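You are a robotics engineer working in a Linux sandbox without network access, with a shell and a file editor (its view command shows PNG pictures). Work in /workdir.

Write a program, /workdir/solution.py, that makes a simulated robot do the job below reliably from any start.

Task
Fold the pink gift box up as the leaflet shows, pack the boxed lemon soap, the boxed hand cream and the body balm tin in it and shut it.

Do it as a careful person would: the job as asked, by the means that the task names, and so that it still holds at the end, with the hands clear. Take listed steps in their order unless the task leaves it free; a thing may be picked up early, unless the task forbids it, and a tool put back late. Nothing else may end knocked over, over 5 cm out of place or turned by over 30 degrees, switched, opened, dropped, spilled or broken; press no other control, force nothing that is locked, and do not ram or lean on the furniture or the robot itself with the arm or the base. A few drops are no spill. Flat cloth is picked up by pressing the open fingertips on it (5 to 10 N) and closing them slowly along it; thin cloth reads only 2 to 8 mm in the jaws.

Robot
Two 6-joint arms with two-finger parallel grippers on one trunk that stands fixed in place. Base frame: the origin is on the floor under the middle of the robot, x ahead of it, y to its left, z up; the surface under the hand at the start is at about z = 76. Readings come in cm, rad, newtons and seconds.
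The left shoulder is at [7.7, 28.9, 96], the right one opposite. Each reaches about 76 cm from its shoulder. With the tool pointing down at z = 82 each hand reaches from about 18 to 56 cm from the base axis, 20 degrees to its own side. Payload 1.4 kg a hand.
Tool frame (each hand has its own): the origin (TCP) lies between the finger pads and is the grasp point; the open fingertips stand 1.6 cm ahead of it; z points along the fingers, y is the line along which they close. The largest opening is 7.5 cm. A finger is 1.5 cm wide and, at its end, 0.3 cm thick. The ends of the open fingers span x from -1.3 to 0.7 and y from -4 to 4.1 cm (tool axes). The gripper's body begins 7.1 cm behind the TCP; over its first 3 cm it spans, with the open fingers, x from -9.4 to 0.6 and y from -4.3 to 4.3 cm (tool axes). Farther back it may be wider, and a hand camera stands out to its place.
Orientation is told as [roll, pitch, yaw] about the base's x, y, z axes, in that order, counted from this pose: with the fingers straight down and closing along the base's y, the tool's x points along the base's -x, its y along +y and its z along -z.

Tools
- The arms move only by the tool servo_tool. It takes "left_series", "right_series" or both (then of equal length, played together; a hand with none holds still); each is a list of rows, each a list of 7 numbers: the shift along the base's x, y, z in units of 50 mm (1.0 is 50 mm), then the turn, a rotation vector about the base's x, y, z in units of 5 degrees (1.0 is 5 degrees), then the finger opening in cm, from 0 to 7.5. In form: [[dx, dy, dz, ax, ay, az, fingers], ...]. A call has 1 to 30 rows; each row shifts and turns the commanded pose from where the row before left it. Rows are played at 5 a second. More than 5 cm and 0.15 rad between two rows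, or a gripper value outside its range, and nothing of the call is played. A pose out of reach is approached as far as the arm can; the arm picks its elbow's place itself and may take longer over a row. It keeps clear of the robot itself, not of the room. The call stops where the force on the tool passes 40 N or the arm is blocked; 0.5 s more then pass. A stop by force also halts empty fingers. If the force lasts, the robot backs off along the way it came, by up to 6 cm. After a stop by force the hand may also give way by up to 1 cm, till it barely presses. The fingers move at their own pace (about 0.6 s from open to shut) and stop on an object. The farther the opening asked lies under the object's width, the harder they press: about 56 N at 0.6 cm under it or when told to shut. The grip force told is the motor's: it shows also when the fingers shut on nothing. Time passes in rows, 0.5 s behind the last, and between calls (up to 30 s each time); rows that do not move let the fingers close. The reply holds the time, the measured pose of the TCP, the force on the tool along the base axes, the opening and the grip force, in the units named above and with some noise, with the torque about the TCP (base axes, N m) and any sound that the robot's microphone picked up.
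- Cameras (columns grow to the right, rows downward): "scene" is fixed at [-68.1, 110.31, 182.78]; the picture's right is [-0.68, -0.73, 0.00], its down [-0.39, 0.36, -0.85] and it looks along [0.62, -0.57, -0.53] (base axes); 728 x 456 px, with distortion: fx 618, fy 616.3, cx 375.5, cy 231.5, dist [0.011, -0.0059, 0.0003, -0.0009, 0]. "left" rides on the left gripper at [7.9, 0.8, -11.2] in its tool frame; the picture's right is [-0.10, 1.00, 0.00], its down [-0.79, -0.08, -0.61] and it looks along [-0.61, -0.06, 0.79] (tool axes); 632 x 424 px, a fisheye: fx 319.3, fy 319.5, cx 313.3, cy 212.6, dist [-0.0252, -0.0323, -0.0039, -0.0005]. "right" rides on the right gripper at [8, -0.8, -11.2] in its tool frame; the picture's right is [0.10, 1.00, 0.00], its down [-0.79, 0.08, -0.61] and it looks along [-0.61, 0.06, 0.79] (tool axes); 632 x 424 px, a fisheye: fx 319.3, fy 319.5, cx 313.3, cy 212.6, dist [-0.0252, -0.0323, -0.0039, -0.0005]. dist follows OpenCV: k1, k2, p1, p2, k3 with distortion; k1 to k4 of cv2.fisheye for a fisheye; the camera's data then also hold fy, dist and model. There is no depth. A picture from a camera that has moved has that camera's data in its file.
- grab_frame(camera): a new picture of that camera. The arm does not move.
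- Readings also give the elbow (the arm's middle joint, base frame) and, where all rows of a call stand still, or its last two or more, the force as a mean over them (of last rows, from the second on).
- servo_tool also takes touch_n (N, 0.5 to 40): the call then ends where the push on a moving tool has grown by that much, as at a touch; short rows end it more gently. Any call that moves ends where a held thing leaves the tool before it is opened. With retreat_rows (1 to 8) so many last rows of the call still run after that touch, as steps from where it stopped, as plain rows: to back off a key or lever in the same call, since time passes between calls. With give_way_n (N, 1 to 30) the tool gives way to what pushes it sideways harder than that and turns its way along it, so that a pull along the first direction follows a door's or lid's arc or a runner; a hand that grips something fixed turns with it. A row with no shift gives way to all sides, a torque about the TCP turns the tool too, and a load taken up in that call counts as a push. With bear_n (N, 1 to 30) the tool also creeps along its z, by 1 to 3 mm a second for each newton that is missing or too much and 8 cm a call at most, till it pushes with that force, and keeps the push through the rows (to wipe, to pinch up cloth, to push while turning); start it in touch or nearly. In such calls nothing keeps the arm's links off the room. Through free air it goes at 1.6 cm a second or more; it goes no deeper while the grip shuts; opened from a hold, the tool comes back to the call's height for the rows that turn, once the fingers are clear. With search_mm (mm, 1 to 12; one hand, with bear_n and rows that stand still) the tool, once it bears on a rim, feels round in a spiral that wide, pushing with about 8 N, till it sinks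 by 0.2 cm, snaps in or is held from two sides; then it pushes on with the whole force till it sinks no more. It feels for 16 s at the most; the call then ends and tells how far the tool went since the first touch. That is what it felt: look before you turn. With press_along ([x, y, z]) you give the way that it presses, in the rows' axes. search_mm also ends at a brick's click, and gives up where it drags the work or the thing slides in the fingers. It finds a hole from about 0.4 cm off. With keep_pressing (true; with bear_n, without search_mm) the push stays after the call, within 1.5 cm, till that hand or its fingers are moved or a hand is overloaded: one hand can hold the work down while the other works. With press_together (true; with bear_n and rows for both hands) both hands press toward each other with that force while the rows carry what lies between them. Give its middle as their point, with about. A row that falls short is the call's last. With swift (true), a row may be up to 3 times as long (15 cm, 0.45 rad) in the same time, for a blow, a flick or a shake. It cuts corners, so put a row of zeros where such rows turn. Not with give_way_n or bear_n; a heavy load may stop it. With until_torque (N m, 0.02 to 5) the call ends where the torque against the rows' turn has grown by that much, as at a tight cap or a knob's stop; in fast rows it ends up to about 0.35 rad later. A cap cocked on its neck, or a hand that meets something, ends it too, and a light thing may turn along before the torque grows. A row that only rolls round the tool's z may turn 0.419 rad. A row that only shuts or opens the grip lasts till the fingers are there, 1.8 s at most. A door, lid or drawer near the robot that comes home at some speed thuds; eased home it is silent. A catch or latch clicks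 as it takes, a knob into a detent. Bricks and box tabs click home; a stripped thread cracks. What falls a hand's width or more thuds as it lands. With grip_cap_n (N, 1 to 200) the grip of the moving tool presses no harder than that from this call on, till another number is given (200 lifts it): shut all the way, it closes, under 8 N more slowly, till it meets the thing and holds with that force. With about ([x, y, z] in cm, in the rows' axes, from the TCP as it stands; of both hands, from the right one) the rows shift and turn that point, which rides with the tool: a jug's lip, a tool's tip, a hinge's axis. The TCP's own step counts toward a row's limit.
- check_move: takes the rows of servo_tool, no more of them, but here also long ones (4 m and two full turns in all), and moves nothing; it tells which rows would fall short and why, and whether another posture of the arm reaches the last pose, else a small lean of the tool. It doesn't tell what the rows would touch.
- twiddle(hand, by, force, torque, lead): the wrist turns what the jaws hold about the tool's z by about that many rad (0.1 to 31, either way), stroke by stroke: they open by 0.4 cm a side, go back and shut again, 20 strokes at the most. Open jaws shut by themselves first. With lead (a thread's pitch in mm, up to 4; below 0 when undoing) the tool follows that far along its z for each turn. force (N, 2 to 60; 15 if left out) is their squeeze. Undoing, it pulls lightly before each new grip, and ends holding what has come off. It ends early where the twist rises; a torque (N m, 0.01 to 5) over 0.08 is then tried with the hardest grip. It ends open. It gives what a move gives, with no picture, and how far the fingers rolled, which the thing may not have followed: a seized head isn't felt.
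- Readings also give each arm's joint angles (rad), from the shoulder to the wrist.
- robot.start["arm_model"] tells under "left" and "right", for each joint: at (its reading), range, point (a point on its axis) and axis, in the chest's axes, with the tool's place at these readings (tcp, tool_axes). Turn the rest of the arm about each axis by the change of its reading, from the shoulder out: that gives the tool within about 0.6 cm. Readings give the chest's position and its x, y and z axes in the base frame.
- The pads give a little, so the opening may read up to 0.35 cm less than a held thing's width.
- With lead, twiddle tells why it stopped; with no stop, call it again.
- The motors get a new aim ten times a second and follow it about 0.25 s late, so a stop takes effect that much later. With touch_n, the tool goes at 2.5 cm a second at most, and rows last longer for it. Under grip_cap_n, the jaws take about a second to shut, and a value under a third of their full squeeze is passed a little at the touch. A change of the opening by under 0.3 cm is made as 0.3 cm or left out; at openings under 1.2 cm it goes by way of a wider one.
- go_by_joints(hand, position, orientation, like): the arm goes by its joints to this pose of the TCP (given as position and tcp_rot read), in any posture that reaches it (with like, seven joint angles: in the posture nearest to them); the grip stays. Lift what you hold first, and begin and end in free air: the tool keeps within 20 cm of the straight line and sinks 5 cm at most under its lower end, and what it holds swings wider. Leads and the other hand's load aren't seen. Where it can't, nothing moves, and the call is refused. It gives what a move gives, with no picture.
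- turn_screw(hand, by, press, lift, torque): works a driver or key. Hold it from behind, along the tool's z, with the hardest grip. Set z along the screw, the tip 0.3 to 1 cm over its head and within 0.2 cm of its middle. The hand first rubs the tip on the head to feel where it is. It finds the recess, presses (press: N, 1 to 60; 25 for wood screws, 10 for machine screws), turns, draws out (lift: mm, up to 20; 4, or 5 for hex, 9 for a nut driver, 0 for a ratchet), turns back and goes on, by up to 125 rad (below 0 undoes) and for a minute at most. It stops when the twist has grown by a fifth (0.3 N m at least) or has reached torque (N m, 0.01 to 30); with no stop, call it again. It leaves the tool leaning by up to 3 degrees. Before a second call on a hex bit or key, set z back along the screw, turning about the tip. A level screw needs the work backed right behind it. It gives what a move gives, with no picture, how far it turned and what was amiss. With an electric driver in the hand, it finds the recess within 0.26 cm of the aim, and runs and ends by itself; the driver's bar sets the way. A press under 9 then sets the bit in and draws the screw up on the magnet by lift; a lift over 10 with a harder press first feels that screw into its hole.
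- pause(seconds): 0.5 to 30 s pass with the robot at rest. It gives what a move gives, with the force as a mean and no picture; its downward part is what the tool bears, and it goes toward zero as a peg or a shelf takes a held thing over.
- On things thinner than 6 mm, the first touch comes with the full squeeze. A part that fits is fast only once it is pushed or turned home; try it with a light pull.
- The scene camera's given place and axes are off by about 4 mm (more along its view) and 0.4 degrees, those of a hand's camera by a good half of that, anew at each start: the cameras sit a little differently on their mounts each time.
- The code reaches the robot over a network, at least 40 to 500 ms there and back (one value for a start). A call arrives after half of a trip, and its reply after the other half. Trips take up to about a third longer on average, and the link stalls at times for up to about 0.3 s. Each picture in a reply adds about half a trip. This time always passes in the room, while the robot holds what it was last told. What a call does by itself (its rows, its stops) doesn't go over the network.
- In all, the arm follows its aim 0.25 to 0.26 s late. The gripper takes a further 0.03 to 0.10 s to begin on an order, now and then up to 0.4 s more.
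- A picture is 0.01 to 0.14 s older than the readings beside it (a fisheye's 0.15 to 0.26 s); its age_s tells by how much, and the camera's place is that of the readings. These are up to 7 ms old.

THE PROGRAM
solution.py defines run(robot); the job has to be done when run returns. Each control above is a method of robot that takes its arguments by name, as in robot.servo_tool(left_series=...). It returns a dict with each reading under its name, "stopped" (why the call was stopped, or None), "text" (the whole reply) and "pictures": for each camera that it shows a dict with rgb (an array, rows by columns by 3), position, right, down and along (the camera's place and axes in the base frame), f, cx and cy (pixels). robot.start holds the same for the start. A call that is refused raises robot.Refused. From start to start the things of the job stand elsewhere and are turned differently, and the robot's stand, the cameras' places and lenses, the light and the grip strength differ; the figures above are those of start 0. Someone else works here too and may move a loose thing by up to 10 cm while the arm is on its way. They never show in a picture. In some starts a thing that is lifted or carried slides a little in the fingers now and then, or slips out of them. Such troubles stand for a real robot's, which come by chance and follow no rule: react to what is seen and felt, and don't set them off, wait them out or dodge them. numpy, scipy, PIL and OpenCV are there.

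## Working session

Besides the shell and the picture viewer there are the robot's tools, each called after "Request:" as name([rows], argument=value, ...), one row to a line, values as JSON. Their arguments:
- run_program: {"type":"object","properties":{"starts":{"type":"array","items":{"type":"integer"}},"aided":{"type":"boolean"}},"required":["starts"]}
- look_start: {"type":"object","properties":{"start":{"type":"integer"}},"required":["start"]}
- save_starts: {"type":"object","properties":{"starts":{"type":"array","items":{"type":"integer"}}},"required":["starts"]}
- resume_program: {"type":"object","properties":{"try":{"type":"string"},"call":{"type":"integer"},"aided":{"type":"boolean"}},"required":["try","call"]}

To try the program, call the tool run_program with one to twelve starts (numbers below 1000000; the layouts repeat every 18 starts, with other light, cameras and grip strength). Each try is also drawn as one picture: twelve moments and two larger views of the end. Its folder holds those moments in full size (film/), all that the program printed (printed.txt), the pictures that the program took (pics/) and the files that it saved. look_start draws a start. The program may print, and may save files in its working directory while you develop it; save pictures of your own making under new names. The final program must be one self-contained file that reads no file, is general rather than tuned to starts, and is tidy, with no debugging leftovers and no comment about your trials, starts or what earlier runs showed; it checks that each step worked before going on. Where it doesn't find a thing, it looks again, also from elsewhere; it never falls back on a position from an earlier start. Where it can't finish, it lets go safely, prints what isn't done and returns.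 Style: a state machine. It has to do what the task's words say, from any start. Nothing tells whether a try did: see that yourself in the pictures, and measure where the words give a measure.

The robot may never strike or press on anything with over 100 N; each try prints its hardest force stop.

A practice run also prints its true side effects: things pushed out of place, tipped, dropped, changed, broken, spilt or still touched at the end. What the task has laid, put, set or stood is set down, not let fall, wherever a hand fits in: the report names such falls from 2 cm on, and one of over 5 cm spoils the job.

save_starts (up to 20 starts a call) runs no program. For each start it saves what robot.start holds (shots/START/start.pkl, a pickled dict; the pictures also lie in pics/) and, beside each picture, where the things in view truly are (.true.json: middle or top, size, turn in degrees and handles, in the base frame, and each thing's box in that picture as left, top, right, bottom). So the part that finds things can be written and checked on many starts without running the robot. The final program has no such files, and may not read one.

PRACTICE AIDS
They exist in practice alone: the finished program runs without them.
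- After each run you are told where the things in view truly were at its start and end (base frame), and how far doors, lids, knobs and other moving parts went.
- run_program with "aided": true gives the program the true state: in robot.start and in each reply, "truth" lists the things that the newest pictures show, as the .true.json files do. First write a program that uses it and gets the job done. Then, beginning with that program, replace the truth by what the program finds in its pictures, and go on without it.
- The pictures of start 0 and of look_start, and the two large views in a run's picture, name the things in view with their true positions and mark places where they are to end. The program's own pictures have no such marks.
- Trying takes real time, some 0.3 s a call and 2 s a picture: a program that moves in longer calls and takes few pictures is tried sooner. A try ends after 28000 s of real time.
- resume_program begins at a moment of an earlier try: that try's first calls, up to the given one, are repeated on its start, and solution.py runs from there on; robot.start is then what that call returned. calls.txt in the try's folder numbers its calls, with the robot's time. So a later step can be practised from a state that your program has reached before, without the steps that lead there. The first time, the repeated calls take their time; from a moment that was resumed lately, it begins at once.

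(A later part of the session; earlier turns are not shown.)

```bash
cd /workdir; cat src/g_pack.py src/h_job.py
```

```text
# ---------------------------------------------------------------- packing

GRASP_HEIGHT, CARRY_HEIGHT = .7, 8.
SPOTS = {CREAM: ((5, 0, 90),), TIN: tuple((-2.8, 3.5, a) for a in range(0, 180, 30)), SOAP: ((-2.5, -3.8, 0), (-3.3, -3.2, 90))}
OTHER_SPOTS = tuple(itertools.product(np.arange(-4.5, 5, 1.5), np.arange(-5, 5, 1.5), (0, 90)))
TABLE_SPOTS = tuple(itertools.product((14, 16, 18), range(-24, 25, 4), range(0, 180, 30)))
FREE_FLOOR = np.array([(-7.6, -8), (7.6, 6.9)])


class Grasp(NamedTuple):
    """How an arm is to take a good (base frame) and where it is to set it down (the box's axes)."""
    arm: Arm
    tip: np.ndarray
    R: np.ndarray
    spot: Goal


def grasp_axes(azimuth, across, along):
    """A hand that closes across some direction, tipped across and along that direction (degrees)."""
    return rz(rad(azimuth)) @ rx(rad(across)) @ ry(rad(along)) @ DOWN


def on_free_floor(box, good, pose):
    """Whether a good lies in the box where neither the wings nor the flap will meet it."""
    points = box.local(good.outline(pose))
    return (points[:, :2] > FREE_FLOOR[0]).all() and (points[:, :2] < FREE_FLOOR[1]).all() and points[:, 2].max() < 4.4


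def find_spot(bot, arm, good, along, things, spots):
    """The roomiest of these spots at which a hand that is tipped so far can set the good down, or None."""
    box, others = bot.box, np.vstack([b for name, b in bot.things.items() if name != good.name] + [TRUNK])
    card, found = box.surface(), []
    for u, v, angle in spots:
        pose = np.r_[box.world(vec(u, v, .3)), box.state[2] + rad(angle)]
        body, at = good.balls(pose)[:, :3], vec(u, v, .3 + GRASP_HEIGHT)
        handy = norm(pose[:2] - SHOULDER[arm.name]) < 48 and cdist(body, card).min() > 3.5
        if (handy or on_free_floor(box, good, pose)) and cdist(body, others[:, :3]).min() > 2.9:
            for R in (grasp_axes(angle + flip, 0, along) for flip in (0, 180)):
                postures, margins = zip(*(arm.solve(at + rise * UP, R) for rise in (0, 3, 7)))
                if min(margins) > .13:
                    gap = min(arm.gap(q, good.size[1] + 1, things) for q in postures)
                    found.append((min(gap, 1.3) + .1 * min(*margins, .5), Goal(at, R)))
    room, spot = max(found, key=lambda entry: entry[0], default=(0, None))
    return spot if room > .45 else None


def plan_grasp(bot, good, pose, like=None):
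    """The most upright way (like an earlier one) to take a good and put it in the box or, from far off, nearer by; or None."""
    arms, least_margin, least_gap = ([like.arm], .05, 0) if like else (bot.arms, .08, .3)
    card = bot.box.surface(rims=True)
    things = np.vstack([balls(card[card[:, 2] > TABLE + .6], .14), TRUNK,
                        *(b for name, b in bot.things.items() if name not in (good.name, 'strip'))])
    tip, opening = pose[:3] + GRASP_HEIGHT * UP, min(OPEN, good.size[1] + 2)
    azimuths = range(0, 360, 15) if good.round else (deg(pose[3]), deg(pose[3]) + 180)
    most = 0 if good.round else deg(np.arctan(1.6 / good.size[1]))
    far_off = min(norm(pose[:2] - SHOULDER[h]) for h in HANDS) > 51
    choices = [(SPOTS[good], 0), (OTHER_SPOTS, 50)] + [(TABLE_SPOTS, 7)] * int(far_off)
    ways = [way for way in itertools.product(range(-24, 25, 3), range(-40, 41, 5), choices) if abs(way[0]) <= most]
    spot_for = functools.lru_cache(None)(lambda arm, along, spots: find_spot(bot, arm, good, along, things, spots))
    for across, along, (spots, _) in sorted(ways, key=lambda way: abs(way[0]) + .3 * abs(way[1]) + way[2][1]):
        found = []
        for arm, azimuth in itertools.product(arms, azimuths):
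            R = grasp_axes(azimuth, across, along)
            postures, margins = zip(*(arm.reach(tip + rise * UP, R) for rise in (0, 5)))
            if (min(margins) > least_margin and (not like or norm(rotvec(R @ like.R.T)) < .45)
                    and (hand_corners(opening)[8:] @ R.T + tip)[:, 2].min() > TABLE + 1.5
                    and min(arm.gap(q, opening, things) for q in postures) > least_gap and spot_for(arm, along, spots)):
                found.append((min(margins), Grasp(arm, tip, R, spot_for(arm, along, spots))))
        if found:
            return max(found, key=lambda entry: entry[0])[1]
    return None


def in_box_axes(box, tip, R):
    return Goal(box.local(tip), box.axes.T @ R)


def raised(goal, height):
    return goal._replace(at=goal.at + height * UP)


def pack_good(bot, good, grasp):
    """Take a good from where the hand hovers over it, and set it down in the box."""
    arm, width, spot = grasp.arm, good.size[1], grasp.spot
    goal = in_box_axes(bot.box, grasp.tip, grasp.R)

    def check_hold():
        if abs(arm.width - width) > .8:
            raise Setback(f'the {good.name} is not in the fingers')

    arm.follow(raised(goal, 2.5), speed=2, repeats=1)
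    arm.follow(goal, speed=1.5, tolerance=.3, repeats=2)
    arm.grip(SHUT, 25, rows=6)
    check_hold()
    arm.load = (good.outline(vec(0, 0, -GRASP_HEIGHT, np.arctan2(grasp.R[1, 0], grasp.R[0, 0])))) @ grasp.R
    del bot.things[good.name]
    arm.move(raised(goal, 2.5), speed=1)
    check_hold()
    arm.move(Goal(vec(*goal.at[:2] - 3 * unit(goal.at[:2]), CARRY_HEIGHT), goal.R), speed=2)
    check_hold()
    arm.fly(vec(*spot.at[:2], CARRY_HEIGHT), spot.R, floor=CARRY_HEIGHT - 1)
    check_hold()
    before = bot.box.place
    arm.glance()
    if norm(bot.box.place - before) > 1:
        arm.fly(vec(*spot.at[:2], CARRY_HEIGHT), spot.R, floor=CARRY_HEIGHT - 1)
    arm.follow(raised(spot, 6), raised(spot, 3), speed=2, repeats=1)
    arm.follow(spot, speed=1, repeats=1)
    check_hold()
    arm.load = arm.load[:0]
    arm.grip(width + 1, rows=3)
    arm.move(raised(spot, 7), speed=2.5)


def draw_nearer(bot, good, pose):
    """Hook a fingertip behind one end of a good and draw that end toward the robot."""
    arm = bot.left if pose[1] > 0 else bot.right
    toward = unit(np.r_[SHOULDER[arm.name] - pose[:2], 0])
    along = polar(U, V, deg(pose[3]))
    along *= np.sign(along @ toward) * (not good.round)
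    behind = unit(-toward + (toward @ along) * along)
    start = pose[:3] + along * (good.size[0] / 2 - 1.2) + behind * (good.size[1] / 2 + 1.5) + 1. * UP
    end = start - behind * (1.5 + .5 * good.size[0])
    things = np.vstack([b for name, b in bot.things.items() if name not in (good.name, 'strip')])
    for lean, yaw in itertools.product(range(10, 56, 5), (90, -90, 0)):
        R = rz(np.arctan2(-toward[1], -toward[0])) @ hand(yaw, lean)
        postures, margins = zip(*(arm.reach(p, R) for p in (start + 4 * UP, start, end)))
        if min(margins) > .08 and min(arm.gap(q, SHUT, things) for q in postures) > 0:
            start, end = (in_box_axes(bot.box, p, R) for p in (start, end))
            bot.other(arm).park()
            arm.fly(*raised(start, 4)[:2], opening=SHUT)
            arm.follow(raised(start, 2.5), start, repeats=2)
            arm.follow(*(start._replace(at=p) for p in np.linspace(start.at, end.at, 4)[1:]), repeats=1)
            arm.move(Goal(end.at + .2 * (start.at - end.at) + UP, end.R), raised(end, 6))
            return arm
    raise Setback(f'the {good.name} is out of reach')


# ---------------------------------------------------------------- the job

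class State(enum.Enum):
    SURVEY = 'the box and the things around it are found'
    SIDES = 'the sides are up'
    EARS = 'the ears are turned in'
    FRONT_WALL = 'the front wall is rolled over the ears and locked'
    BACK_WALL = 'the back wall is up'
    WINGS = 'the wings of the lid are turned in'
    FLAP = 'the flap of the lid is turned in'
    PACK = 'the goods are packed'
    LID = 'the lid is shut'
    RECOVER = 'the hands have let go'
    DONE = 'the hands are clear'


class GiveUp(Exception):
    """A step has been tried too often."""


SIDE_STATIONS = {FAR: (32.5, -7, 0), NEAR: (38.5, -8, 0)}
EAR_STATION, FRONT_STATION, LID_STATION = (33.5, -10.4, 0), (32.5, -10.4, 0), (33, -7, 0)
WING_STATION, WING_TILT, FLAP_STATION, SHUT_STATION = (34, -2, -36), 16, (33, -2, -3), (33, -8, 0)
SURVEY_POSES = ((35, 6, 93, 0, 25, 0), (33, 6, 87, -80, 0, -10), (31, 4, 84, 20, -5, -25))
LEAFLET_POSES = (((27, 24, 98), 35, 15), ((24, 16, 100), 45, 30), ((24, 30, 100), 15, 30))
GOODS_POSES = ((40, 8, 92, 30), (42, 22, 92, 25), (34, 14, 100, 20), (28, 8, 95, 0))
# How the creases may stand when a step has been broken off.
HALF_DONE = {
    State.SIDES: [{side_name(su): a} for su in (FAR, NEAR) for a in (5, 25, 50, 85)],
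    State.EARS: [{ear_name(su, sv): a} for su in (FAR, NEAR) for sv in (FRONT, BACK) for a in (0, 45, 88)],
    State.FRONT_WALL: [dict(zip(FRONT_PANELS, a)) for a in ((0, 3, 6), (18, 5, 15), (28, 12, 45), (50, 12, 72), (60, 40, 70), (90, 78, 102))],
    State.BACK_WALL: [{'back wall': a, 'lid': 0} for a in (2, 20, 40)],
    State.WINGS: [{wing_name(su): a} for su in (FAR, NEAR) for a in (0, 45, 90)],
    State.FLAP: [{'flap': a} for a in (0, 30, 55)],
    State.LID: [dict(zip(LID_PANELS, a)) for a in ((40, 0, 55), (50, 25, 60), (52, 54, 70), (85, 70, 70), (90, 90, 90))]}


def pose_distance(a, b):
    return norm((a - b) * (1, 1, 25))


class Job:
    """The state machine. Each state does one piece of work, looks at the result and names the next state."""

    def __init__(self, robot):
        self.bot, self.tries, self.goods = Bot(robot), collections.Counter(), {}
        self.state, self.interrupted, self.packed, self.moves = State.SURVEY, None, set(), 0

    def run(self):
        work = {State.SURVEY: self.survey, State.SIDES: self.raise_sides, State.EARS: self.turn_ears,
                State.FRONT_WALL: self.fold_front, State.BACK_WALL: self.raise_back, State.WINGS: self.turn_wings,
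                State.FLAP: self.turn_flap, State.PACK: self.pack, State.LID: self.shut, State.RECOVER: self.recover}
        try:
            while self.state is not State.DONE:
                try:
                    self.state = work[self.state]()
                except (Setback, self.bot.robot.Refused) as trouble:
                    print(f'Setback: {trouble}.')
                    self.count('recovering', most=25)
                    self.interrupted = self.interrupted if self.state is State.RECOVER else self.state
                    self.state = State.RECOVER
        except GiveUp as reason:
            steps = list(State)[:-2]
            first = steps.index(self.interrupted if self.state is State.RECOVER else self.state)
            print(f'Stopped: {reason}. Not done: ' + '; '.join(step.value for step in steps[first:]) + '.')
        self.let_go()

    @property
    def box(self):
        return self.bot.box

    def count(self, *what, most):
        self.tries[what] += 1
        if self.tries[what] > most:
            raise GiveUp(' '.join(map(str, what)) + f' was tried {most} times')

    # ------------------------------------------------------------ looking around

    def look_from(self, arm, tip, R, opening, guesses=()):
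        """A view from a pose in the base frame, or None if the arm has no room there."""
        if not arm.flies_to_look(tip, R, opening):
            return None
        view = self.bot.view(arm.name)
        view.fit = self.bot.look(view, *guesses)
        return view

    def survey(self):
        bot = self.bot
        self.count('finding the box', most=3)
        pictures = bot.robot.start['pictures'] if self.tries['finding the box',] == 1 else {}
        views = [bot.view(camera, pictures.get(camera)) for camera in (SCENE, *HANDS)]
        bot.belief.reset(POSE, bot.seek(views, vec(35, 0, 0), (16, 24, rad(48))), (3, 3, .1))
        for view in views[1:]:
            bot.look(view)
        self.find_leaflet(views)
        for arm in bot.arms:
            s, y = SIDE[arm.name], np.clip(self.box.place[1] - 4, -8, 2)
            bot.other(arm).park()
            own = [self.look_from(arm, (x, y + s * side, z), hand(s * yaw, lean_u, s * lean_v), OPEN)
                   for x, side, z, yaw, lean_u, lean_v in SURVEY_POSES]
            own = [view for view in own if view]
            if not any(view.fit.sound for view in own):
                raise Setback(f'the {arm.name} camera does not find the box')
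            bot.belief.measure(PART[arm.name][SEAT], *fit_seat([view.picture for view in own], arm.seat))
            views += own
        for good in GOODS:
            self.find_good(good, views)
        self.mark_strip()
        return State.SIDES

    def find_leaflet(self, views):
        for tip, yaw, lean in LEAFLET_POSES:
            view = self.look_from(self.bot.left, tip, rz(rad(yaw)) @ hand(0, lean), SHUT)
            views = views + [view] * bool(view)
            leaflet = find_leaflet(views)
            if leaflet is not None:
                self.bot.things['leaflet'] = leaflet
                return

    def note_good(self, good, pose):
        if pose is not None:
            self.goods[good], self.bot.things[good.name] = pose, good.balls(pose)
        return pose is not None

    def find_good(self, good, views):
        """Find a good in these views or, failing that, in new ones from here and there."""
        bot, around = self.bot, self.goods.get(good, vec(55, -3))
        for view in views:
            view.place(bot.belief.state)
        if self.note_good(good, find_good(good, views, around, 32, TABLE + .8)):
            return True
        for (x, y, z, lean), arm in itertools.product(GOODS_POSES, bot.arms[::-1]):
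            bot.other(arm).park()
            view = self.look_from(arm, (x, SIDE[arm.name] * y - 4, z), hand(0, lean), SHUT)
            if view and self.note_good(good, find_good(good, [view], around, 45, TABLE + .8)):
                return True
        return False

    def mark_strip(self):
        """The goods lie in a row on a wooden strip, with tall things behind it."""
        places = np.array([pose[:3] * (U + V) for pose in self.goods.values()])
        if len(places) > 1:
            along = np.linalg.svd(places - places.mean(0))[2][0]
            axes = np.array([np.cross(along, UP) * np.sign(along[1]), along, UP])
            middle, length = places.mean(0) + TABLE * UP, np.arange(-19, 19.1, 2)
            self.bot.things['strip'] = balls(grid((-3, 0, 3), length, [.5]) @ axes + middle, .6)
            behind = np.vstack([grid([6.5], length, np.arange(1, 9, 2)), grid([9], length, np.arange(9, 17, 2))])
            self.bot.things['behind'] = balls(behind @ axes + middle, .8)

    def look_at_box(self, guesses):
        """Look the box over from several sides until two views agree with what is believed, then look at what is in doubt."""
        bot, agreed = self.bot, 0
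        for pose, arm in itertools.product(OVERVIEWS, bot.arms):
            if agreed < 2:
                bot.other(arm).park()
                view = self.look_from(arm, *arm.overview(*pose), SHUT, guesses)
                agreed += bool(view and view.fit.sound)
        if not agreed:
            views = [bot.view(camera) for camera in (SCENE, *HANDS)]
            bot.belief.reset(POSE, bot.seek(views, vec(35, -5, 0), (18, 26, rad(60))), (3, 3, .1))
            raise Setback('the box is not seen')
        for arm in bot.arms:
            if bot.doubted:
                bot.other(arm).park()
                bot.doubted = None if arm.looks_at(bot.doubted, guesses) else bot.doubted
        bot.doubted = None

    # ------------------------------------------------------------ placing the box

    def clearance(self, pose, tilt=0., nudge=0.):
        """The gap between the box at some pose and the things around it, if the strip with the goods gave way by a nudge."""
        card = Box(np.r_[pose, rad(tilt), self.box.state[4:]]).surface(rims=True)
        things = np.vstack([TRUNK, *(b + vec(nudge * (name not in ('leaflet', 'behind')), 0, 0, 0) for name, b in self.bot.things.items())])
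        things = things[norm(things[:, :2] - pose[:2], axis=1) < 38]
        return (cdist(card, things[:, :3]) - things[:, 3]).min()

    def station(self, wanted, routines, leeway=2.5, tilt=0.):
        """A pose near the wanted one with room for some routines, or at least for the first; None if the box may stay."""
        here, standing = self.box.state[POSE], self.standing_sides()
        wanted, enough = vec(*wanted[:2], rad(wanted[2]) if standing else here[2]), .2 - .3 * self.moves

        def roomy(pose, slack, count=None):
            return self.bot.can(lambda bot: [routine(bot) for routine in routines[:count]], pose, slack)

        if self.moves > 4 or pose_distance(here, wanted) < leeway + self.moves and roomy(here, enough):
            return None
        offsets = grid(np.arange(-6, 6.1), np.arange(-10, 10.1, 2), rad([0, -5, 5, -10, 10]) if standing else [0])
        poses = wanted + sorted(offsets, key=lambda offset: pose_distance(offset, 0))
        for count, slack, nudge in ((None, .9, 0), (None, .4, 0), (1, .9, 0), (1, .4, 0), (1, .4, 1.5), (1, .4, 2.5), (1, 0, 3.2)):
            nudge *= bool(standing)
            if count and roomy(here, min(slack - .1, enough), count):
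                return None
            on_the_way = min(slack, self.clearance(here, tilt, nudge) - .3)
            for pose in itertools.islice((pose for pose in poses if self.clearance(pose, tilt, nudge) > slack), 100):
                if roomy(pose, slack, count) and all(self.clearance(p, tilt, nudge) > on_the_way for p in np.linspace(here, pose, 5)[1:-1]):
                    off = pose_distance(here, pose)
                    return None if off < .7 or off < leeway + self.moves and roomy(here, enough, count) else pose
        if roomy(here, -.5, 1):
            return None
        raise GiveUp('there is no place at which the arms have room')

    def standing_sides(self):
        return [su for su in (NEAR, FAR) if self.box[side_name(su)] > 70]

    def moved_for(self, wanted, routines, leeway=2.5):
        """Move the box if some routines need that, and tell whether it did."""
        pose, bot = self.station(wanted, routines, leeway), self.bot
        self.moves = 0 if pose is None else self.moves + 1
        if pose is None:
            return False
        self.count('moving the box', most=30)
        if bot.left.hold == 'side':
            release_side(bot.left)
        here, standing = self.box.state[POSE], self.standing_sides()
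        if standing:
            holds = [(side_arm(bot, su).name, su) for su in standing] + [(side_arm(bot, -su).name, su) for su in standing]
            move, ways = carry_box, [(*hold, here + part * (pose - here)) for part in (1, .5, .25) for hold in holds]
        else:
            travel = np.r_[(pose - here)[:2], 0] / .7
            travel *= min(1, 12 / norm(travel))
            middle = np.clip(-.3 * travel @ self.box.axes[:, 0], -4, 4)
            hands = HANDS if self.box.world(-5 * V)[1] + .2 * travel[1] > 0 else HANDS[::-1]
            move, ways = drag_blank, list(itertools.product(hands, np.linspace(middle, 7, 4), [travel]))
        possible = (way for slack in (.6, 0, -.8) for way in ways if bot.can(lambda b: move(b, *way), here, slack))
        move(bot, *next(possible, ways[0]))
        return True

    # ------------------------------------------------------------ folding

    def raise_sides(self):
        todo = [su for su in (FAR, NEAR) if self.box[side_name(su)] < 81]
        if not todo:
            return State.EARS
        su = todo[0]
        name = side_name(su)
        bends, lifts = self.tries['loosening the', name], self.tries['lifting the', name]
        loose = bends > lifts and self.box[name] > (7 if bends > lifts + 1 else 11)
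        steps = [('loosening the', loosen_far_side if su == FAR else loosen_near_side),
                 ('lifting the', functools.partial(lift_side, su=su)),
                 ('creasing the', functools.partial(crease_side, su=su, extra=3 * self.tries['creasing the', name]))]
        steps = steps[2 if self.box[name] > 30 else int(loose):]
        if not self.moved_for(SIDE_STATIONS[su], [step for _, step in steps], 4 if len(steps) == 3 else 20):
            self.count(steps[0][0], name, most=6)
            steps[0][1](self.bot)
        return State.SIDES

    def ears_to_turn(self, ends):
        return [(su, sv) for sv in ends for su in (NEAR, FAR)
                if not 83 < self.box[ear_name(su, sv)] < 98 and self.tries['turning the', ear_name(su, sv)] < 3]

    def turn_ear(self, bot, su, sv):
        angle = bot.box[ear_name(su, sv)]
        turn_ear(bot, su, sv, 151 if angle < 60 else 60 if angle > 98 else 160)

    def turn_ears(self):
        todo = self.ears_to_turn((FRONT, BACK))
        if not todo:
            return State.FRONT_WALL
        if not self.moved_for(EAR_STATION, [functools.partial(self.turn_ear, su=su, sv=sv) for su, sv in todo], 3):
            self.count('turning the', ear_name(*todo[0]), most=3)
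            self.turn_ear(self.bot, *todo[0])
        return State.EARS

    def fold_front(self):
        wall, bend = self.box['front wall'], inner_bend(self.box)
        if wall > 82 and bend > 160:
            if self.tries['level_wall_top',]:
                return State.BACK_WALL
            steps = (level_wall_top,)
        elif wall > 15 and bend > 30:
            steps = (roll_front,)
        else:
            steps = (loosen_front, prefold_front, roll_front)[int(on_inner_wall(wall, bend, INNER_WALL, 0)[2] > 1.3):]
        if not self.moved_for(FRONT_STATION, steps, 2.5 if len(steps) == 3 else 20):
            self.count(steps[0].__name__, most=5)
            steps[0](self.bot)
        return State.FRONT_WALL

    def raise_back(self):
        if self.box['back wall'] > 28:
            return State.WINGS
        ears = self.ears_to_turn([BACK])
        if ears:
            self.count('turning the', ear_name(*ears[0]), most=3)
            self.turn_ear(self.bot, *ears[0])
        elif not self.moved_for(LID_STATION, [raise_lid]):
            self.count('raising the back wall', most=4)
            raise_lid(self.bot)
        return State.BACK_WALL

    def turn_wings(self):
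        todo = [su for su in (NEAR, FAR) if self.box[wing_name(su)] < 84]
        if not todo:
            return State.FLAP
        pose = self.station(WING_STATION, [lambda bot: (hold_tray(bot, bot.box.state[POSE], WING_TILT), fold_wing(bot, todo[0]))],
                            6, WING_TILT)
        if pose is not None or self.box['base'] < 5:
            self.bot.right.park()
            hold_tray(self.bot, self.box.state[POSE] if pose is None else pose, WING_TILT)
        self.count('turning the', wing_name(todo[0]), most=4)
        fold_wing(self.bot, todo[0])
        return State.WINGS

    def turn_flap(self):
        if self.box['flap'] > 42:
            self.bot.right.park()
            if self.bot.left.hold:
                release_side(self.bot.left)
            return State.PACK
        pose = self.station(FLAP_STATION, [lambda bot: (hold_tray(bot), fold_flap(bot))], 3)
        if pose is not None or self.box['base'] > 5 or self.bot.left.hold != 'side':
            self.bot.right.park()
            hold_tray(self.bot, self.box.state[POSE] if pose is None else pose)
        self.count('turning the flap', most=4)
        fold_flap(self.bot)
        return State.FLAP

    # ------------------------------------------------------------ packing and shutting

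    def pack(self):
        bot, todo = self.bot, [good for good in GOODS if good not in self.packed]
        if not todo:
            return State.LID
        good = todo[0]
        self.count('packing the', good.name, most=10)
        if good.name not in bot.things and not self.find_good(good, [bot.view(camera) for camera in HANDS]):
            raise Setback(f'the {good.name} is not seen')
        if on_free_floor(self.box, good, self.goods[good]):
            self.packed.add(good)
            return State.PACK
        grasp = plan_grasp(bot, good, self.goods[good])
        if grasp is None:
            arm = draw_nearer(bot, good, self.goods[good])
            self.see_good(arm, good, self.goods[good], 10, TABLE + .7)
            return State.PACK
        arm, before = grasp.arm, self.goods[good]
        bot.other(arm).park()
        arm.fly(*raised(in_box_axes(self.box, grasp.tip, grasp.R), 5)[:2], opening=min(OPEN, good.size[1] + 3))
        if self.see_good(arm, good, before, 14, before[2]) and norm((self.goods[good] - before)[:2]) < 1.5:
            grasp = plan_grasp(bot, good, self.goods[good], grasp)
            if grasp:
                pack_good(bot, good, grasp)
                self.see_good(arm, good, self.box.world(grasp.spot.at), 8, TABLE + .3)
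        return State.PACK

    def see_good(self, arm, good, around, radius, height):
        """Look for a good from where an arm is; if it is not seen there, forget where it was."""
        view = self.bot.view(arm.name)
        self.bot.look(view)
        self.bot.things.pop(good.name, None)
        return self.note_good(good, find_good(good, [view], around, radius, height))

    def shut(self):
        if lid_is_down(self.box):
            self.count('checking the lid', most=6)
            return State.DONE if lid_stays_shut(self.bot) else State.LID
        for good in GOODS:
            self.bot.things.pop(good.name, None)
        if not self.moved_for(SHUT_STATION, [shut_lid], 7):
            self.count('shutting the lid', most=3)
            shut_lid(self.bot)
        return State.LID

    # ------------------------------------------------------------ letting go

    def let_go(self):
        """Set down what the hands hold, open them, and take them away from the box."""
        for arm in self.bot.arms[::-1]:
            for step in (self.set_down, self.open_fingers, self.draw_back, Arm.park):
                try:
                    step(arm)
                except (Setback, self.bot.robot.Refused) as trouble:
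                    print(f'While letting go: {trouble}.')

    def set_down(self, arm):
        at, R = arm.pose()
        if arm.hold == 'side' and at[2] > arm.grasp.at[2] + .8:
            self.bot.belief.expect('base', 0, .2)
            arm.move(arm.grasp)
        elif len(arm.load) and arm.width > 2:
            arm.move(Goal(vec(*at[:2], 1), R), speed=1)
        elif arm.give.any():
            arm.move(Goal(at, R))

    def open_fingers(self, arm):
        arm.load = arm.load[:0]
        if arm.width > .1 and arm.where()[2] < 25 or arm.cap < FULL_GRIP:
            arm.grip(min(OPEN, arm.width + 2))

    def draw_back(self, arm):
        """Draw the fingers back along themselves, or else straight up, until they are above the box and clear of it."""
        arm.hold = None
        for _ in range(4):
            at, R = arm.pose()
            if at[2] > 8 and arm.room(arm.links(), arm.opening, self.bot.obstacles(arm)) > 1.5:
                return
            back, fixtures = at - 3 * R[:, 2] + UP, self.bot.fixtures()
            free = arm.gap(arm.solve(back, R)[0], arm.opening, fixtures) > 1
            arm.move(Goal(back if free else at + 3 * UP, R))

    def recover(self):
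        self.let_go()
        if self.interrupted is not State.SURVEY:
            self.bot.belief.loosen(2, 6, 6)
            self.look_at_box(HALF_DONE.get(self.interrupted, ()))
        return self.interrupted


def run(robot):
    Job(robot).run()
```

Request:
run_program(starts=[54,56,57,59,60,62], aided=true)

```text
start 54: the program ran to its end; ended at 1360 s after 589 calls; force stops 0; side effects: none; picture: runs/082_start54/film.png
truly, at the start (base frame, cm): pink gift box middle [43.7, -10.3, 76.1], turned 151.0 degrees; boxed lemon soap middle [68.1, -18.4, 78.3], turned 91.0 degrees; pink gift box inside top [43.7, -10.4, 76.3], turned 151.0 degrees; boxed hand cream middle [68.4, -4.4, 78.3], turned 91.0 degrees; body balm tin middle [68.7, 8.0, 78.2], turned 89.0 degrees; pink gift box right front ear middle [39.1, 5.3, 76.1], turned to -0.0 degrees (shut 90.0, open 0.0); pink gift box right side middle [33.5, -4.5, 76.1], turned to 0.0 degrees (shut 90.0, open 0.0); pink gift box back wall middle [38.2, -20.0, 76.1], turned to -0.0 degrees (shut 90.0, open 0.0); pink gift box lid middle [33.0, -29.4, 76.1], turned to -0.0 degrees (shut 90.0, open 0.0); pink gift box right lid wing middle [23.5, -24.4, 76.1], turned to 0.0 degrees (shut 90.0, open 0.0); pink gift box right back ear middle [28.1, -14.2, 76.1], turned to 0.0 degrees (shut 90.0, open 0.0); pink gift box left lid wing middle [42.1, -34.9, 76.1], turned to 0.0 degrees (shut 90.0, open 0.0); pink gift box lid flap middle [27.9, -38.3, 76.1], turned to 0.0 degrees (shut 90.0, open 0.0); pink gift box left back ear middle [48.4, -25.7, 76.1], turned to 0.0 degrees (shut 90.0, open 0.0); pink gift box front wall middle [49.3, -0.5, 76.1], turned to -0.0 degrees (shut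 90.0, open 0.0); pink gift box wall top middle [50.7, 2.0, 76.1], turned to -0.0 degrees (shut 90.0, open 0.0)
truly, at the end (base frame, cm): pink gift box wall top middle [32.8, 6.6, 81.3], turned to 84.4 degrees (shut 90.0, open 0.0); pink gift box front wall middle [32.8, 6.9, 78.7], turned to 89.5 degrees (shut 90.0, open 0.0); pink gift box inner wall middle [32.8, 6.2, 78.8], turned to 94.8 degrees (shut 90.0, open 0.0); pink gift box right side middle [23.2, -1.2, 78.7], turned to 90.5 degrees (shut 90.0, open 0.0); pink gift box right lid wing middle [23.6, -1.6, 78.9], turned to 89.8 degrees (shut 90.0, open 0.0); pink gift box lid middle [32.3, -2.3, 80.9], turned to 92.9 degrees (shut 90.0, open 0.0); pink gift box back wall middle [31.8, -10.4, 78.7], turned to 89.4 degrees (shut 90.0, open 0.0); pink gift box left side middle [41.5, -2.3, 78.7], turned to 89.5 degrees (shut 90.0, open 0.0); gift box leaflet middle [48.7, 46.3, 89.3], turned -72.0 degrees
truly, parts that move: pink gift box right front ear turns from 90 (shut) to 0 (open) degrees: -0 at the start, -17.1 to 150.2 on the way, 89.6 at the end; pink gift box right side turns from 90 (shut) to 0 (open) degrees: 0 at the start, -0.1 to 142.4 on the way, 90.5 at the end; pink gift box back wall turns from 90 (shut) to 0 (open) degrees: -0 at the start, -2 to 90.5 on the way, 89.4 at the end; pink gift box lid turns from 90 (shut) to 0 (open) degrees: -0 at the start, -0.8 to 92.9 on the way, 92.9 at the end; pink gift box right lid wing turns from 90 (shut) to 0 (open) degrees: 0 at the start, 0 to 154.3 on the way, 89.8 at the end; pink gift box right back ear turns from 90 (shut) to 0 (open) degrees: 0 at the start, -17.1 to 150.4 on the way, 89.6 at the end; pink gift box left lid wing turns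 from 90 (shut) to 0 (open) degrees: 0 at the start, 0 to 155.2 on the way, 90 at the end; pink gift box lid flap turns from 90 (shut) to 0 (open) degrees: 0 at the start, -15.8 to 116.8 on the way, 87.2 at the end

start 56: the program ran to its end; ended at 1137 s after 576 calls; force stops 1, the hardest at 40 N; side effects: none; picture: runs/082_start56/film.png
truly, at the start (base frame, cm): pink gift box middle [34.8, 12.8, 76.1], turned -177.0 degrees; boxed lemon soap middle [56.8, -17.3, 78.3], turned 91.0 degrees; pink gift box inside top [34.8, 12.6, 76.3], turned -177.0 degrees; boxed hand cream middle [57.0, -3.3, 78.3], turned 91.0 degrees; body balm tin middle [57.2, 9.2, 78.2], turned 89.0 degrees; pink gift box right side middle [23.1, 12.2, 76.1], turned to 0.0 degrees (shut 90.0, open 0.0); pink gift box front wall middle [34.3, 24.0, 76.1], turned to -0.0 degrees (shut 90.0, open 0.0); pink gift box right front ear middle [22.6, 23.5, 76.1], turned to -0.0 degrees (shut 90.0, open 0.0); pink gift box wall top middle [34.2, 26.9, 76.1], turned to -0.0 degrees (shut 90.0, open 0.0); pink gift box back wall middle [35.4, 1.6, 76.1], turned to -0.0 degrees (shut 90.0, open 0.0); pink gift box right back ear middle [23.7, 1.1, 76.1], turned to 0.0 degrees (shut 90.0, open 0.0); pink gift box inner wall middle [34.0, 29.7, 76.1], turned to -0.0 degrees (shut 90.0, open 0.0); pink gift box left side middle [46.5, 13.3, 76.1], turned to 0.0 degrees (shut 90.0, open 0.0); pink gift box left front ear middle [46.0, 24.6, 76.1], turned to -0.0 degrees (shut 90.0, open 0.0); pink gift box left back ear middle [47.0, 2.2, 76.1], turned to 0.0 degrees (shut 90.0, open 0.0); pink gift box lid flap middle [36.3, -19.4, 76.1], turned to 0.0 degrees (shut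 90.0, open 0.0)
truly, at the end (base frame, cm): pink gift box wall top middle [32.6, 7.7, 81.3], turned to 85.6 degrees (shut 90.0, open 0.0); pink gift box right front ear middle [26.4, 7.5, 78.7], turned to 89.6 degrees (shut 90.0, open 0.0); pink gift box front wall middle [32.6, 8.1, 78.7], turned to 89.5 degrees (shut 90.0, open 0.0); pink gift box inner wall middle [32.6, 7.4, 78.8], turned to 93.6 degrees (shut 90.0, open 0.0); pink gift box lid flap middle [32.6, 6.9, 78.5], turned to 85.1 degrees (shut 90.0, open 0.0); pink gift box right side middle [23.8, -1.0, 78.7], turned to 89.7 degrees (shut 90.0, open 0.0); pink gift box right lid wing middle [24.2, -1.4, 78.9], turned to 89.2 degrees (shut 90.0, open 0.0); pink gift box lid middle [33.0, -1.3, 80.9], turned to 94.7 degrees (shut 90.0, open 0.0); pink gift box left side middle [42.1, -0.2, 78.7], turned to 89.7 degrees (shut 90.0, open 0.0); pink gift box back wall middle [33.3, -9.4, 78.7], turned to 87.7 degrees (shut 90.0, open 0.0); pink gift box right back ear middle [27.0, -9.2, 78.7], turned to 89.5 degrees (shut 90.0, open 0.0); gift box leaflet middle [46.0, 54.8, 89.3], turned -93.0 degrees
truly, parts that move: pink gift box right side turns from 90 (shut) to 0 (open) degrees: 0 at the start, 0 to 143.1 on the way, 89.7 at the end; pink gift box front wall turns from 90 (shut) to 0 (open) degrees: -0 at the start, -0.1 to 90.7 on the way, 89.5 at the end; pink gift box right front ear turns from 90 (shut) to 0 (open) degrees: -0 at the start, -18.9 to 151 on the way, 89.6 at the end; pink gift box wall top turns from 90 (shut) to 0 (open) degrees: -0 at the start, -0.2 to 87.5 on the way, 85.6 at the end; pink gift box back wall turns from 90 (shut) to 0 (open) degrees: -0 at the start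, -2 to 90.5 on the way, 87.7 at the end; pink gift box right back ear turns from 90 (shut) to 0 (open) degrees: 0 at the start, -18.9 to 150.1 on the way, 89.5 at the end; pink gift box inner wall turns from 90 (shut) to 0 (open) degrees: -0 at the start, -0 to 127.3 on the way, 93.6 at the end; pink gift box left side turns from 90 (shut) to 0 (open) degrees: 0 at the start, 0 to 146.2 on the way, 89.7 at the end

start 57: the program ran to its end; ended at 1054 s after 522 calls; force stops 0; side effects: none; picture: runs/082_start57/film.png
truly, at the start (base frame, cm): pink gift box middle [26.9, 4.2, 76.1], turned -155.0 degrees; boxed lemon soap middle [50.9, 14.9, 78.3], turned -80.0 degrees; pink gift box inside top [27.0, 4.0, 76.3], turned -155.0 degrees; boxed hand cream middle [52.8, 1.1, 78.3], turned -80.0 degrees; body balm tin middle [54.4, -11.3, 78.2], turned -82.0 degrees; pink gift box lid middle [36.1, -15.7, 76.1], turned to 0.0 degrees (shut 90.0, open 0.0); pink gift box left front ear middle [32.9, 19.3, 76.1], turned to -0.0 degrees (shut 90.0, open 0.0); pink gift box right lid wing middle [26.6, -20.5, 76.1], turned to 0.0 degrees (shut 90.0, open 0.0); pink gift box back wall middle [31.6, -6.0, 76.1], turned to -0.0 degrees (shut 90.0, open 0.0); pink gift box front wall middle [22.2, 14.4, 76.1], turned to -0.0 degrees (shut 90.0, open 0.0); pink gift box left side middle [37.6, 9.1, 76.1], turned to 0.0 degrees (shut 90.0, open 0.0); pink gift box wall top middle [21.0, 17.0, 76.1], turned to -0.0 degrees (shut 90.0, open 0.0); pink gift box right back ear middle [21.0, -10.9, 76.1], turned to 0.0 degrees (shut 90.0, open 0.0); pink gift box inner wall middle [19.8, 19.6, 76.1], turned to -0.0 degrees (shut 90.0, open 0.0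); pink gift box lid flap middle [40.4, -25.0, 76.1], turned to 0.0 degrees (shut 90.0, open 0.0); pink gift box left lid wing middle [46.0, -11.6, 76.1], turned to 0.0 degrees (shut 90.0, open 0.0)
truly, at the end (base frame, cm): pink gift box middle [33.1, -0.1, 76.1], turned -178.0 degrees; pink gift box wall top middle [32.8, 8.2, 81.3], turned to 85.6 degrees (shut 90.0, open 0.0); pink gift box right front ear middle [26.6, 8.0, 78.7], turned to 89.6 degrees (shut 90.0, open 0.0); pink gift box front wall middle [32.8, 8.5, 78.7], turned to 89.5 degrees (shut 90.0, open 0.0); pink gift box inner wall middle [32.9, 7.8, 78.8], turned to 93.6 degrees (shut 90.0, open 0.0); pink gift box lid flap middle [32.9, 7.4, 78.6], turned to 85.4 degrees (shut 90.0, open 0.0); pink gift box right side middle [23.9, -0.4, 78.7], turned to 89.6 degrees (shut 90.0, open 0.0); pink gift box right lid wing middle [24.4, -0.8, 79.0], turned to 89.2 degrees (shut 90.0, open 0.0); pink gift box lid middle [33.1, -0.8, 81.0], turned to 94.3 degrees (shut 90.0, open 0.0); pink gift box left side middle [42.2, 0.1, 78.7], turned to 89.6 degrees (shut 90.0, open 0.0); gift box leaflet middle [36.4, 51.2, 89.3], turned -83.0 degrees; pink gift box right back ear middle [27.0, -8.7, 78.7], turned to 89.4 degrees (shut 90.0, open 0.0); pink gift box back wall middle [33.3, -8.9, 78.7], turned to 87.6 degrees (shut 90.0, open 0.0); gift board middle [52.6, 2.6, 76.5], turned -82.0 degrees; rubber mallet middle [58.0, -44.0, 78.9], turned 4.0 degrees; lipstick cap middle [63.8, 10.6, 80.6], turned 174.0 degrees
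truly, parts that move: pink gift box lid turns from 90 (shut) to 0 (open) degrees: 0 at the start, -0.9 to 94.3 on the way, 94.3 at the end; pink gift box left front ear turns from 90 (shut) to 0 (open) degrees: -0 at the start, -26.5 to 146.2 on the way, 89.6 at the end; pink gift box right lid wing turns from 90 (shut) to 0 (open) degrees: 0 at the start, -0.9 to 153.8 on the way, 89.2 at the end; pink gift box back wall turns from 90 (shut) to 0 (open) degrees: -0 at the start, -2 to 90.5 on the way, 87.6 at the end; pink gift box front wall turns from 90 (shut) to 0 (open) degrees: -0 at the start, -0.1 to 91 on the way, 89.5 at the end; pink gift box left side turns from 90 (shut) to 0 (open) degrees: 0 at the start, 0 to 145.8 on the way, 89.6 at the end; pink gift box wall top turns from 90 (shut) to 0 (open) degrees: -0 at the start, -0.2 to 87.4 on the way, 85.6 at the end; pink gift box right back ear turns from 90 (shut) to 0 (open) degrees: 0 at the start, -9.1 to 150.4 on the way, 89.4 at the end

start 59: the program ran to its end; ended at 1199 s after 502 calls; force stops 0; side effects: none; picture: runs/082_start59/film.png
truly, at the start (base frame, cm): pink gift box middle [35.7, -5.3, 76.1], turned -178.0 degrees; boxed lemon soap middle [58.9, 0.0, 78.3], turned -98.0 degrees; pink gift box inside top [35.7, -5.4, 76.3], turned -178.0 degrees; boxed hand cream middle [56.5, -13.8, 78.3], turned -98.0 degrees; body balm tin middle [54.4, -26.2, 78.2], turned -100.0 degrees; pink gift box right lid wing middle [26.0, -28.0, 76.1], turned to 0.0 degrees (shut 90.0, open 0.0); pink gift box lid middle [36.6, -27.2, 76.1], turned to 0.0 degrees (shut 90.0, open 0.0); pink gift box right front ear middle [23.5, 5.5, 76.1], turned to -0.0 degrees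 (shut 90.0, open 0.0); pink gift box right back ear middle [24.5, -16.9, 76.1], turned to 0.0 degrees (shut 90.0, open 0.0); pink gift box front wall middle [35.2, 6.0, 76.1], turned to -0.0 degrees (shut 90.0, open 0.0); pink gift box wall top middle [35.1, 8.8, 76.1], turned to -0.0 degrees (shut 90.0, open 0.0); pink gift box back wall middle [36.2, -16.5, 76.1], turned to -0.0 degrees (shut 90.0, open 0.0); pink gift box inner wall middle [35.0, 11.7, 76.1], turned to -0.0 degrees (shut 90.0, open 0.0); pink gift box right side middle [24.0, -5.8, 76.1], turned to 0.0 degrees (shut 90.0, open 0.0); pink gift box lid flap middle [37.1, -37.4, 76.1], turned to 0.0 degrees (shut 90.0, open 0.0); pink gift box left lid wing middle [47.3, -27.0, 76.1], turned to 0.0 degrees (shut 90.0, open 0.0)
truly, at the end (base frame, cm): pink gift box middle [32.9, -1.6, 76.1], turned 179.0 degrees; pink gift box wall top middle [33.0, 6.7, 81.3], turned to 85.0 degrees (shut 90.0, open 0.0); pink gift box right front ear middle [26.8, 6.8, 78.7], turned to 89.6 degrees (shut 90.0, open 0.0); pink gift box front wall middle [33.0, 7.1, 78.7], turned to 89.5 degrees (shut 90.0, open 0.0); pink gift box inner wall middle [33.0, 6.3, 78.8], turned to 94.2 degrees (shut 90.0, open 0.0); pink gift box lid flap middle [33.0, 5.9, 78.7], turned to 86.4 degrees (shut 90.0, open 0.0); pink gift box right side middle [23.7, -1.5, 78.7], turned to 89.6 degrees (shut 90.0, open 0.0); pink gift box right lid wing middle [24.1, -1.8, 79.0], turned to 89.9 degrees (shut 90.0, open 0.0); pink gift box lid middle [32.8, -2.3, 81.0], turned to 93.5 degrees (shut 90.0, open 0.0); pink gift box back wall middle [32.7, -10.4, 78.7], turned to 88.2 degrees (shut 90.0, open 0.0); pink gift box left lid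 wing middle [41.5, -2.2, 79.0], turned to 90.3 degrees (shut 90.0, open 0.0); pink gift box right back ear middle [26.4, -9.9, 78.7], turned to 89.5 degrees (shut 90.0, open 0.0); pink gift box left back ear middle [39.0, -10.1, 78.7], turned to 89.5 degrees (shut 90.0, open 0.0); pink gift box left side middle [42.0, -1.8, 78.7], turned to 89.5 degrees (shut 90.0, open 0.0); gift box leaflet middle [46.8, 44.1, 89.3], turned -93.0 degrees; gift board middle [56.8, -12.4, 76.5], turned -100.0 degrees
truly, parts that move: pink gift box right lid wing turns from 90 (shut) to 0 (open) degrees: 0 at the start, 0 to 154.2 on the way, 89.9 at the end; pink gift box lid turns from 90 (shut) to 0 (open) degrees: 0 at the start, -1.3 to 93.5 on the way, 93.5 at the end; pink gift box right front ear turns from 90 (shut) to 0 (open) degrees: -0 at the start, -6.4 to 151.3 on the way, 89.6 at the end; pink gift box right back ear turns from 90 (shut) to 0 (open) degrees: 0 at the start, -6.4 to 150.6 on the way, 89.5 at the end; pink gift box front wall turns from 90 (shut) to 0 (open) degrees: -0 at the start, -0.1 to 90.9 on the way, 89.5 at the end; pink gift box wall top turns from 90 (shut) to 0 (open) degrees: -0 at the start, -0.3 to 86.5 on the way, 85 at the end; pink gift box back wall turns from 90 (shut) to 0 (open) degrees: -0 at the start, -2 to 90.5 on the way, 88.2 at the end; pink gift box inner wall turns from 90 (shut) to 0 (open) degrees: -0 at the start, -0 to 126.6 on the way, 94.2 at the end

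start 60: the program ran to its end; ended at 1056 s after 519 calls; force stops 1, the hardest at 40 N; side effects: none; picture: runs/082_start60/film.png
truly, at the start (base frame, cm): pink gift box middle [37.3, -0.8, 76.1], turned 165.0 degrees; boxed lemon soap middle [60.7, 3.9, 78.3], turned -92.0 degrees; pink gift box inside top [37.3, -1.0, 76.3], turned 165.0 degrees; boxed hand cream middle [59.8, -10.1, 78.3], turned -92.0 degrees; body balm tin middle [59.0, -22.6, 78.2], turned -94.0 degrees; pink gift box lid middle [31.8, -22.0, 76.1], turned to -0.0 degrees (shut 90.0, open 0.0); pink gift box back wall middle [34.5, -11.7, 76.1], turned to -0.0 degrees (shut 90.0, open 0.0); pink gift box left lid wing middle [42.0, -25.1, 76.1], turned to 0.0 degrees (shut 90.0, open 0.0); pink gift box left back ear middle [45.8, -14.6, 76.1], turned to 0.0 degrees (shut 90.0, open 0.0); pink gift box right lid wing middle [21.4, -19.7, 76.1], turned to 0.0 degrees (shut 90.0, open 0.0); pink gift box right front ear middle [28.9, 13.0, 76.1], turned to -0.0 degrees (shut 90.0, open 0.0); pink gift box lid flap middle [29.2, -32.0, 76.1], turned to 0.0 degrees (shut 90.0, open 0.0); pink gift box right side middle [26.0, 2.1, 76.1], turned to 0.0 degrees (shut 90.0, open 0.0); pink gift box right back ear middle [23.2, -8.7, 76.1], turned to 0.0 degrees (shut 90.0, open 0.0); pink gift box front wall middle [40.2, 10.0, 76.1], turned to -0.0 degrees (shut 90.0, open 0.0); pink gift box wall top middle [40.9, 12.8, 76.1], turned to -0.0 degrees (shut 90.0, open 0.0)
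truly, at the end (base frame, cm): pink gift box middle [33.7, -2.3, 76.1], turned 180.0 degrees; pink gift box wall top middle [33.8, 6.0, 81.3], turned to 85.6 degrees (shut 90.0, open 0.0); pink gift box right front ear middle [27.6, 6.1, 78.7], turned to 89.6 degrees (shut 90.0, open 0.0); pink gift box front wall middle [33.8, 6.4, 78.7], turned to 89.5 degrees (shut 90.0, open 0.0); pink gift box inner wall middle [33.8, 5.7, 78.8], turned to 93.6 degrees (shut 90.0, open 0.0); pink gift box right side middle [24.6, -2.3, 78.7], turned to 89.8 degrees (shut 90.0, open 0.0); pink gift box right lid wing middle [25.0, -2.5, 79.0], turned to 89.8 degrees (shut 90.0, open 0.0); pink gift box lid middle [33.7, -2.9, 81.0], turned to 92.2 degrees (shut 90.0, open 0.0); gift box leaflet middle [44.9, 43.5, 89.3], turned -72.0 degrees; pink gift box back wall middle [33.7, -11.0, 78.7], turned to 89.5 degrees (shut 90.0, open 0.0); pink gift box right back ear middle [27.4, -10.6, 78.7], turned to 89.6 degrees (shut 90.0, open 0.0); pink gift box left side middle [42.9, -2.4, 78.7], turned to 89.4 degrees (shut 90.0, open 0.0)
truly, parts that move: pink gift box lid turns from 90 (shut) to 0 (open) degrees: -0 at the start, -0.8 to 92.2 on the way, 92.2 at the end; pink gift box back wall turns from 90 (shut) to 0 (open) degrees: -0 at the start, -2 to 90.5 on the way, 89.5 at the end; pink gift box left lid wing turns from 90 (shut) to 0 (open) degrees: 0 at the start, -0.7 to 154.8 on the way, 89.5 at the end; pink gift box left back ear turns from 90 (shut) to 0 (open) degrees: 0 at the start, -9.5 to 146.8 on the way, 89.6 at the end; pink gift box right lid wing turns from 90 (shut) to 0 (open) degrees: 0 at the start, -0.2 to 155 on the way, 89.8 at the end; pink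 gift box right front ear turns from 90 (shut) to 0 (open) degrees: -0 at the start, -7.5 to 150.2 on the way, 89.6 at the end; pink gift box lid flap turns from 90 (shut) to 0 (open) degrees: 0 at the start, -14.8 to 117.1 on the way, 87.9 at the end; pink gift box right side turns from 90 (shut) to 0 (open) degrees: 0 at the start, 0 to 138.2 on the way, 89.8 at the end

start 62: the program ran to its end; ended at 962 s after 512 calls; force stops 0; side effects: none; picture: runs/082_start62/film.png
truly, at the start (base frame, cm): pink gift box middle [38.9, 0.4, 76.1], turned 162.0 degrees; boxed lemon soap middle [63.6, 15.7, 78.3], turned -98.0 degrees; pink gift box inside top [38.8, 0.2, 76.3], turned 162.0 degrees; boxed hand cream middle [61.3, 1.9, 78.3], turned -98.0 degrees; body balm tin middle [59.1, -10.4, 78.2], turned -100.0 degrees; pink gift box right front ear middle [31.2, 14.7, 76.1], turned to -0.0 degrees (shut 90.0, open 0.0); pink gift box right back ear middle [24.3, -6.6, 76.1], turned to 0.0 degrees (shut 90.0, open 0.0); pink gift box right side middle [27.7, 4.0, 76.1], turned to 0.0 degrees (shut 90.0, open 0.0); pink gift box right lid wing middle [21.8, -17.5, 76.1], turned to 0.0 degrees (shut 90.0, open 0.0); pink gift box front wall middle [42.3, 11.1, 76.1], turned to -0.0 degrees (shut 90.0, open 0.0); pink gift box back wall middle [35.4, -10.3, 76.1], turned to -0.0 degrees (shut 90.0, open 0.0); pink gift box wall top middle [43.2, 13.8, 76.1], turned to -0.0 degrees (shut 90.0, open 0.0); pink gift box inner wall middle [44.1, 16.5, 76.1], turned to -0.0 degrees (shut 90.0, open 0.0); pink gift box lid middle [32.1, -20.5, 76.1], turned to -0.0 degrees (shut 90.0, open 0.0); pink gift box lid flap middle [29.0, -30.2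, 76.1], turned to 0.0 degrees (shut 90.0, open 0.0); pink gift box left back ear middle [46.6, -13.8, 76.1], turned to 0.0 degrees (shut 90.0, open 0.0)
truly, at the end (base frame, cm): pink gift box middle [32.9, -0.7, 76.1], turned -179.0 degrees; pink gift box wall top middle [32.8, 7.6, 81.3], turned to 83.1 degrees (shut 90.0, open 0.0); pink gift box right front ear middle [26.6, 7.5, 78.7], turned to 89.6 degrees (shut 90.0, open 0.0); pink gift box front wall middle [32.8, 8.0, 78.7], turned to 89.5 degrees (shut 90.0, open 0.0); pink gift box inner wall middle [32.8, 7.2, 78.8], turned to 96.0 degrees (shut 90.0, open 0.0); pink gift box right side middle [23.8, -0.9, 78.7], turned to 90.1 degrees (shut 90.0, open 0.0); pink gift box right lid wing middle [24.2, -1.2, 79.0], turned to 88.5 degrees (shut 90.0, open 0.0); pink gift box lid middle [32.9, -1.3, 81.0], turned to 92.5 degrees (shut 90.0, open 0.0); pink gift box left side middle [42.1, -0.6, 78.7], turned to 89.4 degrees (shut 90.0, open 0.0); pink gift box back wall middle [33.1, -9.4, 78.7], turned to 89.3 degrees (shut 90.0, open 0.0); pink gift box right back ear middle [26.8, -9.2, 78.7], turned to 89.6 degrees (shut 90.0, open 0.0); gift box leaflet middle [50.2, 52.0, 89.3], turned -92.0 degrees
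truly, parts that move: pink gift box right front ear turns from 90 (shut) to 0 (open) degrees: -0 at the start, -17.3 to 149.6 on the way, 89.6 at the end; pink gift box right back ear turns from 90 (shut) to 0 (open) degrees: 0 at the start, -17.2 to 149.8 on the way, 89.6 at the end; pink gift box right side turns from 90 (shut) to 0 (open) degrees: 0 at the start, 0 to 142.5 on the way, 90.1 at the end; pink gift box right lid wing turns from 90 (shut) to 0 (open) degrees: 0 at the start, -0.4 to 152.9 on the way, 88.5 at the end; pink gift box front wall turns from 90 (shut) to 0 (open) degrees: -0 at the start, -0.1 to 91.4 on the way, 89.5 at the end; pink gift box back wall turns from 90 (shut) to 0 (open) degrees: -0 at the start, -2 to 90.5 on the way, 89.3 at the end; pink gift box wall top turns from 90 (shut) to 0 (open) degrees: -0 at the start, -0 to 84.6 on the way, 83.1 at the end; pink gift box inner wall turns from 90 (shut) to 0 (open) degrees: -0 at the start, -0 to 126.6 on the way, 96 at the end
```

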